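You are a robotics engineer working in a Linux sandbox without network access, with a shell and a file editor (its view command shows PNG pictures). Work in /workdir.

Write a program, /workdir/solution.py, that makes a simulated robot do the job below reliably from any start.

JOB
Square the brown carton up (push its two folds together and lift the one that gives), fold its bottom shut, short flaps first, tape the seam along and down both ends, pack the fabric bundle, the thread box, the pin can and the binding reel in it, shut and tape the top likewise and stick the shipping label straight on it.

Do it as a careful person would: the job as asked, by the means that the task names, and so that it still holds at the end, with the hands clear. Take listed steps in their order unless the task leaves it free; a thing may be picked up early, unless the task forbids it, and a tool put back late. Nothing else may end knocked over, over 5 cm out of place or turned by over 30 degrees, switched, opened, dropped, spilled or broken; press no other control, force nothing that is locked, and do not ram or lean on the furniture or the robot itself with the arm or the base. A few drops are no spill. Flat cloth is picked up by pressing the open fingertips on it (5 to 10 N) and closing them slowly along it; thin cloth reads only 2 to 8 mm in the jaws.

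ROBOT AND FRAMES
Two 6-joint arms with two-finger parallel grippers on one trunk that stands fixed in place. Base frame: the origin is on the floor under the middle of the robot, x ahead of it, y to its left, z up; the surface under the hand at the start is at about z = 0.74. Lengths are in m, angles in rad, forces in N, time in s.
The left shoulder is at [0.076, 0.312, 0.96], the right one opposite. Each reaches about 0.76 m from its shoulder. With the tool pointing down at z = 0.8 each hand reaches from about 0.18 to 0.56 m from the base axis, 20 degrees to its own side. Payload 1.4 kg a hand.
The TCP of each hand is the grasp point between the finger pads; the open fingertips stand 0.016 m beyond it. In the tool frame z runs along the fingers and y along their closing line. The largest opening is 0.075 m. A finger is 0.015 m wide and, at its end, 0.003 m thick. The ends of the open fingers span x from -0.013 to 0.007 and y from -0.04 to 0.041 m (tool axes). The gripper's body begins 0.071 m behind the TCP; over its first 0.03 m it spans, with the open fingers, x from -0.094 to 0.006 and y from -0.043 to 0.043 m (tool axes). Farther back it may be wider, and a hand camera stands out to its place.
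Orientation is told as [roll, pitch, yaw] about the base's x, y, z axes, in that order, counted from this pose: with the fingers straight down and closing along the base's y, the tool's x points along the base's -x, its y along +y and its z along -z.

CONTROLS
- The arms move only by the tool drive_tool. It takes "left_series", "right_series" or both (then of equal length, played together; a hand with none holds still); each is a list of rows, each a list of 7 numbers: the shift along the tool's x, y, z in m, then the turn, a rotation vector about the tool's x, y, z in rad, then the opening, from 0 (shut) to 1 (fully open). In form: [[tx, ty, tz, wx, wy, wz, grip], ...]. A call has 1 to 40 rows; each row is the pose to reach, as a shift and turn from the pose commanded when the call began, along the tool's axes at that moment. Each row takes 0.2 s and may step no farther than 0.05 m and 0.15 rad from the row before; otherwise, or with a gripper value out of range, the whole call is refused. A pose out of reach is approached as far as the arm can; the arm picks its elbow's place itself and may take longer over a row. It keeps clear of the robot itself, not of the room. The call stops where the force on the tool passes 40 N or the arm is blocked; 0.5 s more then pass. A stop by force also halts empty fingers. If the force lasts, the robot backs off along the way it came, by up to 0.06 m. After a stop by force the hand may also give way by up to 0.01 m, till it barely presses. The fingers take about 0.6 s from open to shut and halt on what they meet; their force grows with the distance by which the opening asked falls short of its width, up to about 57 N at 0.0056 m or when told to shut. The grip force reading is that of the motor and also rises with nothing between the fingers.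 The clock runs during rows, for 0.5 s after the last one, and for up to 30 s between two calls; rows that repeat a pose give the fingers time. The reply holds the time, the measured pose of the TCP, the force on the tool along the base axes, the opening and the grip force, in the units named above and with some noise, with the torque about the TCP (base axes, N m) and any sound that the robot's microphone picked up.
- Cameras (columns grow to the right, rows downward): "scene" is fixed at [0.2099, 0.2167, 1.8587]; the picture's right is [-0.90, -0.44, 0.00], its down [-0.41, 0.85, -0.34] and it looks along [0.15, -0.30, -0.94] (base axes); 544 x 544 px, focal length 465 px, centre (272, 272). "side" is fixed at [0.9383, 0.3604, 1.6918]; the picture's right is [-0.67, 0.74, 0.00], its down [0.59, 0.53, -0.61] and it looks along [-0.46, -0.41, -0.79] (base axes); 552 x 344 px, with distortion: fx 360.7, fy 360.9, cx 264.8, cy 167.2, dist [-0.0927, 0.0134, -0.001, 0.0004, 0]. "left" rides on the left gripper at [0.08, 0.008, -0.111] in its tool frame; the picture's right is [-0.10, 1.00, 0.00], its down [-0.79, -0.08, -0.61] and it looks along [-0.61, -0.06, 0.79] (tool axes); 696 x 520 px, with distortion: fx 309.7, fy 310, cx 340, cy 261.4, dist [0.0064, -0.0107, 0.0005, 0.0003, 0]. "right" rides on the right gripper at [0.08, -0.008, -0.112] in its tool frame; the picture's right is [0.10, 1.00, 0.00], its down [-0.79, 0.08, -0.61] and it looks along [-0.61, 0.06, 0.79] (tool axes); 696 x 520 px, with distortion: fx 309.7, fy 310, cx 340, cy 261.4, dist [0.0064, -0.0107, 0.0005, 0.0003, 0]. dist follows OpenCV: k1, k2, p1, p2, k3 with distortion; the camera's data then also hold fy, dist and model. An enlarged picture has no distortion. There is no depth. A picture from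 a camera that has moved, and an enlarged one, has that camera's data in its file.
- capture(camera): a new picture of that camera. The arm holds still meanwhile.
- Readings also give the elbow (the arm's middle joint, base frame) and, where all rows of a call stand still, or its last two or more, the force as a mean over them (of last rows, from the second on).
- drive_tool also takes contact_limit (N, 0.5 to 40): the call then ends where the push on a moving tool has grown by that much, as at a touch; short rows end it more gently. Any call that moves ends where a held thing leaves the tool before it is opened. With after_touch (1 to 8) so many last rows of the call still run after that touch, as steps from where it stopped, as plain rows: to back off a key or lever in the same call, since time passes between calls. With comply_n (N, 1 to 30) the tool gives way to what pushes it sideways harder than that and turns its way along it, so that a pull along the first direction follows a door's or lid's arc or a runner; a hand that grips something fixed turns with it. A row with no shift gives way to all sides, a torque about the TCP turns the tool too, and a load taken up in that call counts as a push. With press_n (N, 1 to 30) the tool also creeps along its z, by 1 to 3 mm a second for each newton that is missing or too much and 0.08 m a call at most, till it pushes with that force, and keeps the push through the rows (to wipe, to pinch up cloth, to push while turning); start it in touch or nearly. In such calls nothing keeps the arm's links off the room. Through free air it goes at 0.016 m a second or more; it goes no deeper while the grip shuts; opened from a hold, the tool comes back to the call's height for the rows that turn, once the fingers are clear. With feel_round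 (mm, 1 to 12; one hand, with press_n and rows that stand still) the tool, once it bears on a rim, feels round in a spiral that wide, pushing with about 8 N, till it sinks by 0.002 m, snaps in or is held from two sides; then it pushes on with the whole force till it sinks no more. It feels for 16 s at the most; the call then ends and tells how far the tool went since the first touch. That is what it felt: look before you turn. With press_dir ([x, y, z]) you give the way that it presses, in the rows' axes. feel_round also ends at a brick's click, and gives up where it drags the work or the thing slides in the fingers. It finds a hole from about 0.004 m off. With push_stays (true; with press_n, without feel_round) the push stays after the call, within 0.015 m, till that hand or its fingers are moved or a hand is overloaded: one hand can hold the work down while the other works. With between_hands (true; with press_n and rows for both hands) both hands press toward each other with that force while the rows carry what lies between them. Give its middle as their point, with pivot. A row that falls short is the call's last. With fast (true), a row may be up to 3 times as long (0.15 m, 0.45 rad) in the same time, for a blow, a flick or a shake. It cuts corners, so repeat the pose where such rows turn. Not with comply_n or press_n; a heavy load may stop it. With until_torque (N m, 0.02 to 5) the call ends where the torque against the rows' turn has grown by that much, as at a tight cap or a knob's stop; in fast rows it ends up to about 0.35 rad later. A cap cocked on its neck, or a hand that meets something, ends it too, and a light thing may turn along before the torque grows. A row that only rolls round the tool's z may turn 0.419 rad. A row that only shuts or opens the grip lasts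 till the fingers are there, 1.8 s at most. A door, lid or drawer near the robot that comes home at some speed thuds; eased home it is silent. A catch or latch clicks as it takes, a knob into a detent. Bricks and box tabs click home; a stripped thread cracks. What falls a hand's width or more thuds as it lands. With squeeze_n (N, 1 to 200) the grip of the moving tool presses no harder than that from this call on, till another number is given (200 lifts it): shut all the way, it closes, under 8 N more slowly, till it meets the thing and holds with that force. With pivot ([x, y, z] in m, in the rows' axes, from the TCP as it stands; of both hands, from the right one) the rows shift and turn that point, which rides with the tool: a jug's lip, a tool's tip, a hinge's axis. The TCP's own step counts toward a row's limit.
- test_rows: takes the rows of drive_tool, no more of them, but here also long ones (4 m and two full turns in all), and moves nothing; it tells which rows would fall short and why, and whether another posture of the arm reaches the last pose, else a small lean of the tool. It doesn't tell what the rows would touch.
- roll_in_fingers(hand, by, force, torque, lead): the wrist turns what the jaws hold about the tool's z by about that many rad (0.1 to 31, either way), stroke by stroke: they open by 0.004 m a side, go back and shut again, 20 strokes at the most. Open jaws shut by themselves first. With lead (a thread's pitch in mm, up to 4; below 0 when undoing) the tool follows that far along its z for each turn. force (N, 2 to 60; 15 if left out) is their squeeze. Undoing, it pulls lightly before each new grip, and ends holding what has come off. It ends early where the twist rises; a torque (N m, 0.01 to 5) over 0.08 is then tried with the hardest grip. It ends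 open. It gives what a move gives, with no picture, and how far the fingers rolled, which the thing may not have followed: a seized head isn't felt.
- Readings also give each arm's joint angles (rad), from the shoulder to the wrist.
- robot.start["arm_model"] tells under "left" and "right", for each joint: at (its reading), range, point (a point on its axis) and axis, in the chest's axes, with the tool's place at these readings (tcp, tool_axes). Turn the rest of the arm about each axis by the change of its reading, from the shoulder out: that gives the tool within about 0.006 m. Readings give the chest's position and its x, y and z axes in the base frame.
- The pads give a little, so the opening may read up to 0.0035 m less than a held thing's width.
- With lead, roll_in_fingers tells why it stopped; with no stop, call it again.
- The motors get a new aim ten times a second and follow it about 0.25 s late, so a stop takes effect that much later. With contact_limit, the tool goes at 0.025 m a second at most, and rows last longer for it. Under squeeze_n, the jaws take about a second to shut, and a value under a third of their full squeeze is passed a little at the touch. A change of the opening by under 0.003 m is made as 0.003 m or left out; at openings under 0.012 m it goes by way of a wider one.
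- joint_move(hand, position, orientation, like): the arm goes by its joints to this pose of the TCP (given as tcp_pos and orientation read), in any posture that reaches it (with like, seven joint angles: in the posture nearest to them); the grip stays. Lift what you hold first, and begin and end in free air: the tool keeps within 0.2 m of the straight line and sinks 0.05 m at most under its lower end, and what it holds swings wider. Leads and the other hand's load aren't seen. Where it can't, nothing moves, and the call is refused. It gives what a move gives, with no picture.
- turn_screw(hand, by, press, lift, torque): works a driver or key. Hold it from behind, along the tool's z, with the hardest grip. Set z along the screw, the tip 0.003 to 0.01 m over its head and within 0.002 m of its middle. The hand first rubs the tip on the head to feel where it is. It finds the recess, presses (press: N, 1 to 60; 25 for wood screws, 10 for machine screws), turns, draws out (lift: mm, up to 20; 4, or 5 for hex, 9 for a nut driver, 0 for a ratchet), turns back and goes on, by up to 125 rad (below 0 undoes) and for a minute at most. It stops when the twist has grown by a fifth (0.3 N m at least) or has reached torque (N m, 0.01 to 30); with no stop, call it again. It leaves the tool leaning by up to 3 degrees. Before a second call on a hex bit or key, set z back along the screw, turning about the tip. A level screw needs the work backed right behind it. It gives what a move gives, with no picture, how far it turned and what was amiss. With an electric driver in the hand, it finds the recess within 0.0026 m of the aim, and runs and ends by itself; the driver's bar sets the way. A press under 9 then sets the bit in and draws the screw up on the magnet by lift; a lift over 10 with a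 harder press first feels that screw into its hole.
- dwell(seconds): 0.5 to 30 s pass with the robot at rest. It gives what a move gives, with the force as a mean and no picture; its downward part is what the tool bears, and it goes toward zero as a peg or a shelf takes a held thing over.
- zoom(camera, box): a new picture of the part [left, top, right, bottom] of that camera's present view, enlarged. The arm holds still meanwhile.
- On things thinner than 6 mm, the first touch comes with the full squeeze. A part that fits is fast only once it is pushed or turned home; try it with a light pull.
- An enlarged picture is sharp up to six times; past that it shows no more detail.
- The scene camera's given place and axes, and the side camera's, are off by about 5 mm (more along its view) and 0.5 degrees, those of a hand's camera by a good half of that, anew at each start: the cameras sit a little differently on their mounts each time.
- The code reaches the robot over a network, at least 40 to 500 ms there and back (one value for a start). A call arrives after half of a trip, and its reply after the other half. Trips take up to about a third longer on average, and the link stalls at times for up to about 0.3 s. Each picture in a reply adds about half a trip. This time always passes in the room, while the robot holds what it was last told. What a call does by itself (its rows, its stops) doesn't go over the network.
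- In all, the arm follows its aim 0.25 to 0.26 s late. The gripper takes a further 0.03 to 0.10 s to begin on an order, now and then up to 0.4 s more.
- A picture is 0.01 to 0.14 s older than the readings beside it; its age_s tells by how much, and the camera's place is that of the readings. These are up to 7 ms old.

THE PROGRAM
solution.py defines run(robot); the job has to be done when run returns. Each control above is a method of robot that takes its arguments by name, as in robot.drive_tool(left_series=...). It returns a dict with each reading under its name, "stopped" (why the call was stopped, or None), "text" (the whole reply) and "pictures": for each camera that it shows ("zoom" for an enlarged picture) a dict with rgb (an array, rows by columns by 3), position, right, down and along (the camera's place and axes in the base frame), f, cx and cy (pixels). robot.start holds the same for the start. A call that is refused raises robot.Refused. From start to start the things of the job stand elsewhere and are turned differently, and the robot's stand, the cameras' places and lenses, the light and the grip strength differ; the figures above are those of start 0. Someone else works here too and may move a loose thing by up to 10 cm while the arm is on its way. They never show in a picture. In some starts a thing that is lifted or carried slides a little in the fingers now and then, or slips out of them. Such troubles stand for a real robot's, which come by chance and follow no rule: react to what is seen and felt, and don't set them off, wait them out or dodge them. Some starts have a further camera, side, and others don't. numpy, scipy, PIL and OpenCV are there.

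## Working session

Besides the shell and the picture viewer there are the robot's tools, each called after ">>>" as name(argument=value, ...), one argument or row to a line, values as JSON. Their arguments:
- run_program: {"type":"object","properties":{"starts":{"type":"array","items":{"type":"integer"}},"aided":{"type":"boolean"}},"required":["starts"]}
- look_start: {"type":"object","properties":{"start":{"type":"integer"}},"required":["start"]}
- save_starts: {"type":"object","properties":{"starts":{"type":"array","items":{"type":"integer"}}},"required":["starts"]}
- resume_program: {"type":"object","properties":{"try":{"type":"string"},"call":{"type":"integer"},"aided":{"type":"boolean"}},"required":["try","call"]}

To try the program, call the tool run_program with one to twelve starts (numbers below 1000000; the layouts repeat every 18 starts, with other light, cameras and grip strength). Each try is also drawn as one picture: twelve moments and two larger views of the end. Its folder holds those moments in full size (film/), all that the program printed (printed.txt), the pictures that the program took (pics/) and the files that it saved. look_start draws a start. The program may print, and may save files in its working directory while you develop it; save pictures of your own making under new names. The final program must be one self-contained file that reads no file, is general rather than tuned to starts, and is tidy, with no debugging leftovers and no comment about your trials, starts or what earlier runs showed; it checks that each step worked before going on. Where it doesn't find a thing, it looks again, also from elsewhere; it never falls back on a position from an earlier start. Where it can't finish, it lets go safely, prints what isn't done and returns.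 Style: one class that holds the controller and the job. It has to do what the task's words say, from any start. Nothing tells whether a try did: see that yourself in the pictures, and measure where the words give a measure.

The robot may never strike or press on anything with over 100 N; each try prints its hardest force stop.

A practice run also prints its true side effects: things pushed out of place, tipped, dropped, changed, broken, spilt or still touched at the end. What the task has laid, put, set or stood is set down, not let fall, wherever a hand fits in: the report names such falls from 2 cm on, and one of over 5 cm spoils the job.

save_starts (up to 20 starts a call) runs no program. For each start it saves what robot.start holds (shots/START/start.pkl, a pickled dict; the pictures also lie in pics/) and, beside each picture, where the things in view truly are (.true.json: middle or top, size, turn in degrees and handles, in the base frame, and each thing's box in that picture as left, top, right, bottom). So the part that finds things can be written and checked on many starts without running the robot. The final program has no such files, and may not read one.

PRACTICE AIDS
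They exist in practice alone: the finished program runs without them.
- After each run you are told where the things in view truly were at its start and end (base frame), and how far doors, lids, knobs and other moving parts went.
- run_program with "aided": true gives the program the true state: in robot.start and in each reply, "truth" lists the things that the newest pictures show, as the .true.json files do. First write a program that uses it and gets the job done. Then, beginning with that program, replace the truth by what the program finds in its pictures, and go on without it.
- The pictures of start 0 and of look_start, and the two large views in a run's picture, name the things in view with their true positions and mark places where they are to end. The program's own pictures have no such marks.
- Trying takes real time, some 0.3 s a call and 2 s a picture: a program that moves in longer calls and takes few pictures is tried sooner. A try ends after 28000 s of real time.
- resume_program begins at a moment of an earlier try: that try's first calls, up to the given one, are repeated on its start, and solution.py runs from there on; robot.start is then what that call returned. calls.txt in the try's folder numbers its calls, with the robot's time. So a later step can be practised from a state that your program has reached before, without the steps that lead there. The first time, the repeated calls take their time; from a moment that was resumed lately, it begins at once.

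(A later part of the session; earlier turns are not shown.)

```bash
cd /workdir && wc src/*.py
```

```text
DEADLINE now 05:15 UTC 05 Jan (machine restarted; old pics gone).
Runs 046/047 (e22.py, lib1 Gun class): tape pays out ('heard: rip' in reply text) when roller is pressed on end wall with 5.5 N (not with 2.8 N), on top with ~3 N down. Pay-out tension tiny (<1 N). Roller soft: .17 N/mm, z and m coupled; roller touches wall at u=.110, top at z=+.018 (read).
Run 048 (e22.py): tape from wall (6 N) over the edge to u=.017 holds both flaps at 90 after left lifts. 048_start5@121 (log 48 last) = half taped, left lifted.
Run 049: tape is laid only where roller presses >=~3 N (short gaps get filled); 'heard: snap' when roller is ~.12 from last stuck point. Last wall needs left brace on far flap: only has clearance at psi -40..-45 (tip u=0,m=.055, z=-Z+.35rad-.4tang, J6 roll -100). geo.gun_spheres/gun_pose.
PLAN: short flaps+hold at psi -85; far pinch carries to -62; near pinch carries to -42; tape; two-fingertip press rotates to -90; two 90deg two-hand squeeze turns on end walls (tools sweep forward->down).
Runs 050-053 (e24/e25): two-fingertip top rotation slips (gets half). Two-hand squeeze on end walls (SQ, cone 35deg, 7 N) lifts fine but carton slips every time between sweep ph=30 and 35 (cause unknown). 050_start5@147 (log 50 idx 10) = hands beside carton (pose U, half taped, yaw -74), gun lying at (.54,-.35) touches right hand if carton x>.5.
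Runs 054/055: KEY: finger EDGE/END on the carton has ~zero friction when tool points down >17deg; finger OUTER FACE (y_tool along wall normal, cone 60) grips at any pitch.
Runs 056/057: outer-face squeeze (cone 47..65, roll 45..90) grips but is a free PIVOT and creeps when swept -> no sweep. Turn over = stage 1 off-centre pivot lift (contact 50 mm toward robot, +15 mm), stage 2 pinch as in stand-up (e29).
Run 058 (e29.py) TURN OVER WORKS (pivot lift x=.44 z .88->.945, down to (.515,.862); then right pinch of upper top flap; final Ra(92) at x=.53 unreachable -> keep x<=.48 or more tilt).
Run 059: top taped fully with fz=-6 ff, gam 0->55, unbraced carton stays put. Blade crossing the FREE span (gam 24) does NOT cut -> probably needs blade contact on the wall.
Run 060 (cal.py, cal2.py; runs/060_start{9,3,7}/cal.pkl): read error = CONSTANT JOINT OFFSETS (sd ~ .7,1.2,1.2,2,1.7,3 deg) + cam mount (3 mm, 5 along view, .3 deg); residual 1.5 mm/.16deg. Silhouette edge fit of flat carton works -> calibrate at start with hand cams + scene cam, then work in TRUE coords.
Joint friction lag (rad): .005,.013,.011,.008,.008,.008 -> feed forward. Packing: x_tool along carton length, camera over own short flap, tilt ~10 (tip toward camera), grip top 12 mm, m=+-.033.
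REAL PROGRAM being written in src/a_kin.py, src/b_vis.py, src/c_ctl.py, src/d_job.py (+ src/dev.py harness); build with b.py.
CTX6: b.py 'stage;stage;!code' [RUN_START CALL] [-x extra.py] = dev build (src/dev.py writes log.txt + snaps.pkl into the run folder; snapshots at each stage start, keyed by call no.); b.py alone = final. dr.py 'stages' [starts] [-v] = dry run (Q=-q quiet; cache /tmp/mapN.pkl).
Run 061: get_bearings works, ff tracking 1-3 mm. Each arm also has base shift (sd 5.5 mm) + tool shift (~-4,0,-2.5) -> in calibrate, mount pinned by fingertips in image. Own frame may differ from truth by gauge (<=12 mm, 2 deg).
Run 062 (start1): make_room, pad drag, open, erect, square ALL WORK. Wall joint limit 135 -> rest ~85 is the max. Trunk plate top z .855, x<=.16. Roll>15 item grasps infeasible -> pad-drag (pull_clear) items that lie under the label (2,4,12,13,15,16,17) or far (15).
  318  1862 12721 src/a_kin.py
  301  1882 14325 src/b_vis.py
  146   916  6235 src/c_way.py
  378  2297 20432 src/d_ctl.py
   77   684  5220 src/dev.py
  316  1850 17060 src/e_job.py
    4     3    43 src/z_run.py
 1540  9494 76036 total
```

```bash
cd /workdir && cat src/c_way.py src/e_job.py
```

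```text
# ---------------------------------------------------------------- how the hands meet the things

HANDLER = {'fabric bundle': 'left', 'thread box': 'left', LABEL: 'left',
           'pin can': 'right', 'binding reel': 'right', GUN: 'right'}
SEAM_YAW = 48
HOVER = .05


def parked(hand):
    return Way(vec(.174, .545 * SIDE[hand], .99), turn(Z, 65 * SIDE[hand]) @ DOWN)


def backed(way, distance, **changes):
    return shifted(way, -way.R[:, 2] * distance, **changes)


def above(hand, way, height):
    return eased(hand, shifted(way, Z * height, force=ZERO))


def pitched(way, axis, degrees):
    """The waypoint turned about its grasp point."""
    R = turn(axis, degrees) @ way.R
    return shifted(way, (way.R - R) @ TIP_TO_TCP, R=R)


def poke(flat, y, z, lean=12, force=ZERO):
    """The left fingers' leading corners at a point over the flat carton's middle line."""
    R = pointing(vec(0, -sin(lean), -cos(lean)), -Y)
    return on(flat, Way(vec(0, y, z) - R[:, 0] * .007, R, .5, force))


def stop(flat, y, lean=0, force=ZERO):
    """The right fingertips on the table at the flat carton's middle line."""
    return on(flat, Way(Y * y, pointing(vec(.1, sin(lean), -cos(lean)), -X), .02, force))


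def opened(flat, fold, angle, push):
    """Both hands on the folds of a carton that is open by this angle; its right fold is at y = fold."""
    across = vec(0, 2 * HALF_WIDTH + 2 * HALF_LENGTH * cos(angle), 2 * HALF_LENGTH * sin(angle))
    force = -unit(across) * push
    left = poke(flat, fold + across[1] + .006 * sin(angle), across[2] + .003, 12 + angle / 10, force)
    right = stop(flat, fold - .005, max(angle - 50, 0), vec(0, -force[1], -4))
    return {'left': eased('left', left), 'right': right}


def pinch(carton, wall, angle, along, out, lean, camera=1):
    """Jaws on both faces of an upper flap that is folded in by this angle."""
    R = pointing(vec(0, sin(lean), -cos(lean)), Y * camera)
    flap = on(hinge(carton, wall), Pose(ZERO, turn(Y, angle)))
    return on(flap, Way(vec(-CARD / 2, along, out) - R @ TIP_TO_TCP, R))


def raising(hand, carton, goal, lean, along):
    """Waypoints up to the upper flap of a lying carton, and on till the carton stands at the goal."""
    start, end = (pinch(c, FAR, 0, along, .05, lean * SIDE[hand], -SIDE[hand]) for c in (carton, goal))
    grasp = pitched(start, carton.R[:, 1], 22)._replace(grip=.7)
    return [backed(grasp, .065), grasp, shifted(pitched(start, carton.R[:, 1], 30), Z * .04),
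            *[shifted(pitched(end, Y, angle - 90), vec(ahead, 0, up))
              for angle, ahead, up in ((50, -.03, .015), (80, 0, .03), (92, 0, .02), (92, 0, .003))], backed(end, .065)]


def squaring_pinch(hand, carton):
    side = SIDE[hand]
    return pinch(carton, END[hand], 0, -.018 * side, .042, 15 * side, -side)


def long_pinch(carton, wall, angle, down=0):
    along, out, lean = (-.083, .055, 52) if wall == FAR else (.086, .06, -65)
    return pinch(carton, wall, angle, along, out, lean)._replace(force=-Z * down)


def short_push(hand, carton, angle, push=0, gap=0):
    """Fingertips on the outer face of a short flap that is folded in by this angle."""
    flap = on(hinge(carton, END[hand]), Pose(ZERO, turn(Y, angle)))
    lean = np.interp(angle, (75, 120, 140), (30, 20, 8))
    way = on(flap, Way(vec(-.006 - gap, -.02 * SIDE[hand], .055), np.eye(3), .02, X * push))
    return way._replace(R=carton.R @ pointing(vec(.25 * cos(lean), -SIDE[hand] * sin(lean), -cos(lean)), -X))


def short_hold(carton, z, down=0):
    """The open right hand across the ends of both short flaps."""
    return eased('right', on(rim(carton), Way(vec(-.028, 0, z), pointing(vec(.15, .15, -1), -X), 1, -Z * down)))


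def seam_hold(carton, z, down=0):
    """The open left hand across the seam."""
    return on(rim(carton), Way(vec(0, .045, z), pointing(vec(0, -.9, -1), Y), 1, -Z * down))


def brace(carton, z, down=0):
    """The left fingertips on the far flap, clear of the gun at the left end."""
    tip = on(rim(carton), lying(.055, .01, 0, z)).p
    out = outward('left', tip)
    across = np.cross(Z, out)
    return Way(tip, pointing(.35 * out - .4 * across - Z, -across), .02, -Z * down)


def pad(hand, point, force=ZERO):
    """The back of a fingertip on a level face, where it has the best hold."""
    out = outward(hand, point)
    R = pointing(out * sin(38) - Z * cos(38), np.cross(Z, out) * SIDE[hand])
    return Way(point + Z * .002, R, 0, force)


def squeeze(hand, frame, x, z, push=0, gap=0):
    """The back of a fingertip on an end wall."""
    inward, slant = -Y * SIDE[hand], turn(Y, 50) @ X
    R = pointing(inward * cos(52) + slant * sin(52), -slant) @ turn(Z, 90 * SIDE[hand])
    return on(frame, Way(vec(x, 0, z) - inward * (.108 + gap), R, 0, (inward + Z * .07) * push))


def item_grasp(name, yaw, lean):
    """The jaws round an item's upper part."""
    R = turn(Z, yaw) @ DOWN @ turn(Y, lean)
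    return Way(Z * (ITEMS[name][2] - .016) - (R @ TIP_TO_TCP) * vec(.5, .5, 0), R, 1)


def gun_grasp(lean, for_taping=False):
    """The jaws round the gun's handle; for taping, the camera lies over the roll."""
    R = pointing(vec(sin(lean), 0, -cos(lean)), X if for_taping else -X)
    return Way(vec(-.022 if for_taping else -.04, 0, GUN_MIDDLE) - R @ TIP_TO_TCP, R, .8)


def item_grasps(name, *leans):
    yaws = range(0, 360, 180 if ITEMS[name][0] > ITEMS[name][1] else 30)
    return [item_grasp(name, yaw, lean) for lean in leans for yaw in yaws]


def working_grasps(name):
    """The grasps with which the gun can tape, or the hand with an item fits into the carton."""
    return [gun_grasp(15, True)] if name == GUN else item_grasps(name, 12)


def moving_grasps(name):
    return [gun_grasp(lean) for lean in (15, 25, 35, 0)] if name == GUN else item_grasps(name, 12, -12, -28)


def rolling(carton, grasp, y, z, tilt, force=ZERO):
    """The gun's roller at a point over the seam, with the handle tilted ahead by so much."""
    along, across = vec(0, -sin(tilt), -cos(tilt)), vec(0, -cos(tilt), sin(tilt))
    R = np.column_stack([along, across, -X])
    way = on(Pose(vec(0, y, z) - R @ GUN_ROLLER, R), grasp)
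    return on(rim(carton), Way(way.p, way.R, None, force, grasp.R.T @ (GUN_ROLLER - grasp.p)))

    # ------------------------------------------------------------ loose things

    def room_round(self, posts):
        """How far cylinders stay from the table's edge and from what is no part of the job."""
        return (sample(self.room.image, (posts[:, :2] - self.room.corner)[:, ::-1] * 1000) - posts[:, 3]).min()

    def comfort(self, name, pose, grasp, posts):
        """How well a grasp on a thing can be reached, up to 1; below 0 it cannot."""
        way = on(pose, grasp)
        reach = margin(HANDLER[name], way, shifted(way, Z * HOVER)) / .15
        if reach < 0:
            return -np.inf
        balls = hand_balls(way, way.grip)
        return min(reach, post_gap(balls, posts) / .01, ((balls[:, 2] - balls[:, 3]).min() - TABLE) / .004, 1)

    def best_grasp(self, name, grasps):
        posts = self.posts(name)
        return max(((self.comfort(name, self.things[name], grasp, posts), grasp) for grasp in grasps),
                   key=lambda pair: pair[0])

    def best_spot(self, name, grasp, *ignored):
        """A free place outside the work zone to set a thing down, and to take it from for its use."""
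        posts, grasps = self.posts(name, *ignored), working_grasps(name)
        taken = np.vstack([posts, self.zone] + [carried(self.gun_spot, POSTS[GUN] + vec(0, 0, 0, .02)) for _ in ITEMS.keys() & {name}])
        items, spots = self.posts(name, 'carton'), []
        for x, y, yaw in itertools.product(np.arange(.3, .68, .02), np.arange(.1, .74, .02) * SIDE[HANDLER[name]],
                                           range(0, 360, 10 if name == GUN else 30)):
            spot = lying(x, y, yaw)
            covered = carried(spot, POSTS[name])
            free = min(self.room_round(covered), level_gap(covered, taken), .025) / .025
            if free > 0 and (free := min(free, self.comfort(name, spot, grasp, posts))) > 0:
                free = min(free, max(self.comfort(name, spot, later, posts) for later in grasps[::1 + len(grasps) // 6]))
                spots.append((free + 5 * min(level_gap(covered, items), .04) - abs(y) / 3, spot))
        require(spots, f'there is no room for the {name}')
        return max(spots, key=lambda pair: pair[0])[1]

    def pick(self, name, grasps):
        """Lifts a thing that has just been found."""
        hand, thing = HANDLER[name], self.things[name]
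        _, width, height = (0, HANDLE_WIDTH, GUN_MIDDLE) if name == GUN else ITEMS[name]
        comfort, grasp = self.best_grasp(name, grasps)
        require(comfort > -.5, f'the {name} cannot be grasped where it lies')
        way = on(thing, grasp)
        self.travel(**{hand: shifted(way, Z * HOVER)})
        require(self.still_there(hand, name, height), f'the {name} has moved')
        self.go(hand, way, step=.012)
        self.grip([hand], 0, 200 if name == GUN else 12)
        require(abs(self.opening(hand) - width + .003) < .009, f'the jaws have missed the {name}')
        held = on(inverse(thing), self.pose(hand))
        self.load[hand] = name, shifted(grasp, grasp.R @ ((held.p - grasp.p) @ grasp.R * vec(1, 0, 1)))
        del self.things[name]
        self.go(hand, shifted(way, Z * HOVER, grip=0), step=.012)

    def check_load(self, hand):
        if self.opening(hand) < .012:
            name, self.load[hand] = self.load[hand][0], None
            raise RuntimeError(f'the {name} has slipped out of the fingers')

    def put(self, hand, spot):
        """Sets what a hand carries down on the table."""
        name, grasp = self.load[hand]
        way = on(spot, grasp)._replace(grip=0)
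        self.travel(**{hand: shifted(way, Z * HOVER)})
        self.check_load(hand)
        self.go(hand, way, step=.01)
        self.load[hand], self.things[name] = None, spot
        self.go(hand, way)
        self.grip([hand], grasp.grip)
        self.go(hand, shifted(self.way[hand], Z * HOVER))

    def drag(self, start, goal, spots):
        """Slides a thing to a goal with the back of a fingertip on each of these spots of it."""
        def spot(hand, share):
            return on(between(start, goal, share), Pose(spots[hand], np.eye(3))).p

        def pads(share, height, down, pull=0):
            return {hand: pad(hand, spot(hand, share) + Z * height,
                              np.tanh((spot(hand, 1) - spot(hand, 0)) / .02) * pull - Z * down) for hand in spots}

        self.travel(**pads(0, .03, 0))
        self.move(pads(0, 0, 0), pads(0, 0, 4), *[pads(share / 4, 0, 4, 1.5) for share in range(1, 5)],
                  pads(1, 0, 4), step=.01)
        self.move(pads(1, .03, 0))

    def pull_clear(self, name):
        """Slides an item that lies too far out, or too near to something, to where it can be grasped."""
        def merit(goal):
            path = np.vstack([carried(between(item, goal, share / 4), POSTS[name]) for share in range(1, 5)])
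            if level_gap(path, others) < leeway or self.room_round(path) < 0:
                return -np.inf
            comfort = max(self.comfort(name, goal, grasp, others) for grasp in moving_grasps(name))
            return max(comfort, -5) + .3 * (level_gap(path[-3:], self.zone) > .01) - 3 * norm(goal.p - item.p)

        item, others = self.things[name], self.posts(name, 'carton' if self.carton.skew < 3 else None)
        leeway = min(level_gap(carried(item, POSTS[name]), others) - .003, .005)
        goal = max((on(item, lying(far * cos(angle), far * sin(angle), 0, 0))
                    for far in (.04, .07, .1, .13) for angle in range(0, 360, 15)), key=merit)
        self.drag(item, goal, {HANDLER[name]: Z * ITEMS[name][2]})
        self.things[name] = goal
        self.park()

    def relocate(self, name):
        """Moves a thing out of the work zone, to where it lies well for its use."""
        self.find(name)
        comfort, grasp = self.best_grasp(name, moving_grasps(name))
        if comfort < .3 and name in ITEMS:
            return self.pull_clear(name)
        spot = self.best_spot(name, grasp)
        self.pick(name, [grasp])
        self.put(HANDLER[name], spot)
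        self.park()

    def fetch(self, name):
        """Lifts a thing with a grasp that suits its use."""
        for _ in range(4):
            self.find(name)
            if self.best_grasp(name, working_grasps(name))[0] > .3:
                break
            self.relocate(name)
        self.pick(name, working_grasps(name))

    # ------------------------------------------------------------ the job

    def get_bearings(self):
        self.map_table()
        self.calibrate()
        self.map_table()

    def plan_zone(self):
        """Chooses where to open the carton and where to work on it, clear of the label's feeder."""
        feeder = carried(self.things[LABEL], POSTS[LABEL])
        sheet = np.array([(x, y, 0, .04) for x in (-.09, -.03, .03, .09) for y in np.linspace(-.15, .15, 7)])
        hands = np.array([(0, .24, 0, .05), (0, -.22, 0, .05), (.06, -.23, 0, .05)])
        tumble = np.array([(x, y, 0, .04) for x in (-.04, .03, .1) for y in (-.07, 0, .07)])

        def merit(flat):
            free = min(level_gap(carried(flat, sheet), feeder), post_gap(hand_balls(poke(flat, .19, 0), .5), feeder),
                       self.over_table(carried(flat, hands)).min() - .03)
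            return min(free, .02) * 10 - norm((flat.p[:2] - (.48, .01)) * (2, 1))

        self.flat_spot = max((lying(x, y, 0) for x in np.arange(.43, .51, .01) for y in np.arange(-.14, .06, .01)),
                             key=merit)
        self.bench = max((lying(.455, y, 0) for y in np.arange(-.1, -.015, .01)),
                         key=lambda bench: min(level_gap(carried(bench, tumble), feeder), .025) * 10 + bench.p[1])
        flat = lying(*self.carton.p[:2], heading(self.carton))
        self.zone = np.vstack([(*self.bench.p, .19), carried(self.flat_spot, hands)]
                              + [carried(between(flat, self.flat_spot, share / 4), sheet) for share in range(5)])

    def make_room(self):
        self.plan_zone()
        self.gun_spot = self.best_spot(GUN, self.best_grasp(GUN, moving_grasps(GUN))[1], *ITEMS)
        needed = np.vstack([self.zone, carried(self.gun_spot, POSTS[GUN] + vec(0, 0, 0, .015))])
        for name in [*ITEMS] * 3:
            if level_gap(carried(self.things[name], POSTS[name]), needed) < .005:
                self.relocate(name)
                self.find(name)
        self.relocate(GUN)

    def slide_flat(self):
        goal = on_its_side(*self.flat_spot.p[:2], 0, 2)
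        for _ in range(4):
            self.find_carton(self.carton)
            if norm(self.carton.p - goal.p) < .018 and abs(heading(self.carton)) < 5:
                return
            self.drag(self.carton, goal, {hand: vec(.004, .12 * SIDE[hand], 0) for hand in SIDE})
            self.carton = goal
        raise RuntimeError('the flat carton does not slide into place')

    def open_carton(self):
        """Pushes the two folds together and lifts the left one till the walls give."""
        def touching(height):
            return {'left': poke(flat, half + .007, height), 'right': shifted(stop(flat, -half - .01), Z * height)}

        def contact(hand):
            return on(inverse(flat), on(self.pose(hand), lying(.007 * (hand == 'left'), 0, 0, 0))).p

        def push(lift, newtons):
            across = vec(0, np.sqrt((2 * half - .004) ** 2 - lift ** 2), lift)
            force = -unit(across) * newtons
            self.move({'left': poke(flat, fold + across[1], floor + lift + .001, force=force),
                       'right': stop(flat, fold, force=vec(0, -force[1], -8))}, step=.008)
            return norm(contact('left') - contact('right'))

        self.slide_flat()
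        flat, half = lying(*self.carton.p[:2], heading(self.carton)), HALF_LENGTH + HALF_WIDTH
        self.travel(**touching(.04))
        self.move(touching(.008), touching(-.015), step=.01)
        floor, fold = contact('left')[2], contact('right')[1]
        push(0, 1)
        length = push(0, 8)
        require(abs(length - 2 * half) < .012, 'the fingers are not on the folds')
        gave = any(push(*step) < length - .012 for step in ((.03, 10), (.06, 15), (.09, 20), (.12, 20), (.15, 22), (.18, 26)))
        if not gave:
            push(.06, 12)
            push(0, 4)
        require(gave, 'the folds do not give')
        self.move(*[opened(flat, fold, *step) for step in ((40, 10), (60, 9), (80, 7), (100, 5))], step=.01)
        self.move(*[opened(flat, fold, *step) for step in ((80, 2), (60, 1), (45, 0), (30, 0))], step=.012)
        self.both(lambda hand: shifted(self.way[hand], vec(0, .025 * SIDE[hand], .04), force=ZERO))
        self.carton = on_its_side(*flat.p[:2], heading(self.carton), 38)
        self.find_carton(*[changed(self.carton, 0, 0, 0, skew) for skew in (-25, -12, 0, 12)])
        require(self.carton.skew > 18, 'the carton has fallen flat again')

    def stand_up(self, goal):
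        """Swings the lying carton upright by its upper flap."""
        def merit(choice):
            hand, ways = choice
            free = min(post_gap(arm_balls(hand, solve(hand, way), .7), self.posts('carton')) for way in ways[:2])
            return min(margin(hand, *ways), free * 10, .15)

        hand, ways = max(((hand, raising(hand, self.carton, goal, lean, along)) for hand in ('right', 'left')
                          for lean in (33, 22, 45) for along in (-.06 * cos(goal.skew), 0, -.06)), key=merit)
        self.travel(**{hand: ways[0]})
        self.go(hand, ways[1], step=.015)
        self.hold_card([hand])
        self.go(hand, *ways[2:-1])
        self.carton = goal
        self.grip([hand], .5)
        self.go(hand, ways[-1])

    def hold_card(self, hands):
        self.grip(hands, 0)
        require(all(.0008 < self.opening(hand) < .007 for hand in hands), 'the jaws have missed a flap')

    def erect(self):
        self.stand_up(standing(.42, self.bench.p[1], 0, self.carton.skew))
        self.find_carton(*[self.carton._replace(skew=skew) for skew in (25, 35, 45, 55)])

    def square(self):
        """Bends the walls well beyond square, since they spring back."""
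        def pinches(carton, height=0):
            return lambda hand: above(hand, squaring_pinch(hand, carton), height)

        self.travel(**{hand: pinches(self.carton, .07)(hand)._replace(grip=.6) for hand in SIDE})
        self.both(pinches(self.carton), step=.015)
        self.hold_card(SIDE)
        self.both(*[pinches(standing(.425, self.bench.p[1], 0, skew), .005) for skew in (90, 120, 152)])
        self.carton = standing(*self.bench.p[:2], 0)
        self.both(pinches(standing(.425, self.bench.p[1], 0), .005), pinches(self.carton, .015), pinches(self.carton))
        self.grip(SIDE, .5)
        self.both(pinches(self.carton, .07))
        self.find_carton(*[self.carton._replace(skew=skew) for skew in (60, 75, 85)])
        require(self.carton.skew > 76, 'the carton does not stay square')

    def fold_short_flaps(self):
        """Pushes both short flaps in at once, as far beyond level as there is room."""
        def pushes(angle, push=0, gap=0):
            return lambda hand: short_push(hand, carton, angle, push, gap)

        carton = self.carton
        last = 142 if carton.down == OPEN else 122
        self.travel(**{hand: short_push(hand, carton, 0, gap=.025) for hand in SIDE})
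        self.both(pushes(0), pushes(15, 3), pushes(35, 6), pushes(60, 6), pushes(90, 5), step=.01)
        self.both(pushes(110, 4), pushes(last, 4), step=.01)
        self.both(pushes(110), pushes(85), pushes(60), pushes(40, gap=.02), step=.015)
        self.carton = carton._replace(skew=90, up=(0, last / 2, 0, last / 2))
        self.find_carton(self.carton)

    def pinch_long_flap(self, wall):
        way = long_pinch(self.carton, wall, 0)._replace(grip=.6)
        if wall == FAR:
            way = pitched(way, hinge(self.carton, wall).R[:, 1], 10)
        self.travel(left=backed(way, .06))
        self.go('left', way, step=.015)
        self.hold_card(['left'])

    def crease_long_flap(self, wall, angle, yaw, last):
        """Turns the carton on the bench by its pinched flap, folds that down and lets it go."""
        start = self.carton
        goal = standing(*self.bench.p[:2], yaw, 90, start.up, start.down)
        self.go('left', *[long_pinch(goal._replace(**between(start, goal, share / 3)._asdict()), wall, angle)
                          for share in (1, 2, 3)], step=.01)
        self.go('left', *[long_pinch(goal, wall, a, 2 + a / 14) for a in np.linspace(angle, last, 6)[1:]], step=.01)
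        self.go('left', long_pinch(goal, wall, 62, 2), long_pinch(goal, wall, 48), step=.012)
        self.grip(['left'], .3)
        self.go('left', backed(self.way['left'], .06))
        self.carton = goal._replace(up=(40 if wall == NEAR else 0, 85, 40, 85))
        self.find_carton(self.carton)

    def fold_far_flap(self):
        """Starts the far long flap over the short ones, which the right hand holds down."""
        self.travel(right=short_hold(self.carton, .07))
        self.go('right', short_hold(self.carton, .03), short_hold(self.carton, -.018, 4), step=.01)
        self.pinch_long_flap(FAR)
        self.go('left', *[long_pinch(self.carton, FAR, angle, 2) for angle in (25, 40, 55)], step=.01)
        self.go('right', short_hold(self.carton, .03), shifted(short_hold(self.carton, .1), -Y * .02))
        self.park('right')
        self.crease_long_flap(FAR, 55, 30, 84)

    def fold_near_flap(self):
        self.pinch_long_flap(NEAR)
        self.crease_long_flap(NEAR, 0, SEAM_YAW, 88)

    def tape(self):
        """Rolls tape up the right end, along the seam and down the left end, and cuts it."""
        def roll(*points, step=.006):
            self.go('right', *[rolling(carton, self.load['right'][1], y, z, tilt, vec(0, ahead, -down))
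                               for y, z, tilt, ahead, down in points], step=step)

        carton, wall, top = self.carton, HALF_LENGTH + CARD + ROLLER_RADIUS, CARD + ROLLER_RADIUS
        self.fetch(GUN)
        self.travel(left=seam_hold(carton, .075))
        self.go('left', seam_hold(carton, .035), seam_hold(carton, .02, 4), seam_hold(carton, .004, 8),
                seam_hold(carton, .004, 20), step=.008)
        self.travel(right=rolling(carton, self.load['right'][1], -wall - .035, -.05, 0))
        roll((-wall - .004, -.05, 0, 0, 0), (-wall, -.05, 0, 6.5, 0))
        roll((-wall, -.008, 0, 6.5, 0))
        roll(*[(ROLLER_RADIUS - wall - top * cos(a), top * sin(a), 0, 6 * cos(a), 6 * sin(a)) for a in (10, 35, 60, 90)])
        roll((-.02, top, 0, 0, 6))
        self.go('left', seam_hold(carton, .006), seam_hold(carton, .04), step=.01)
        self.go('left', brace(carton, .03), by_joints=True)
        self.go('left', brace(carton, .004), brace(carton, .004, 18), step=.008)
        roll((.04, top, 25, 0, 6), (wall - top, top, 55, 0, 6))
        roll(*[(wall - ROLLER_RADIUS + top * cos(a), top * sin(a), 55, -6 * cos(a), 6 * sin(a)) for a in (60, 35, 10)])
        roll((wall, -.008, 55, -6, 0), (wall, -.06, 55, -6, 0))
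```

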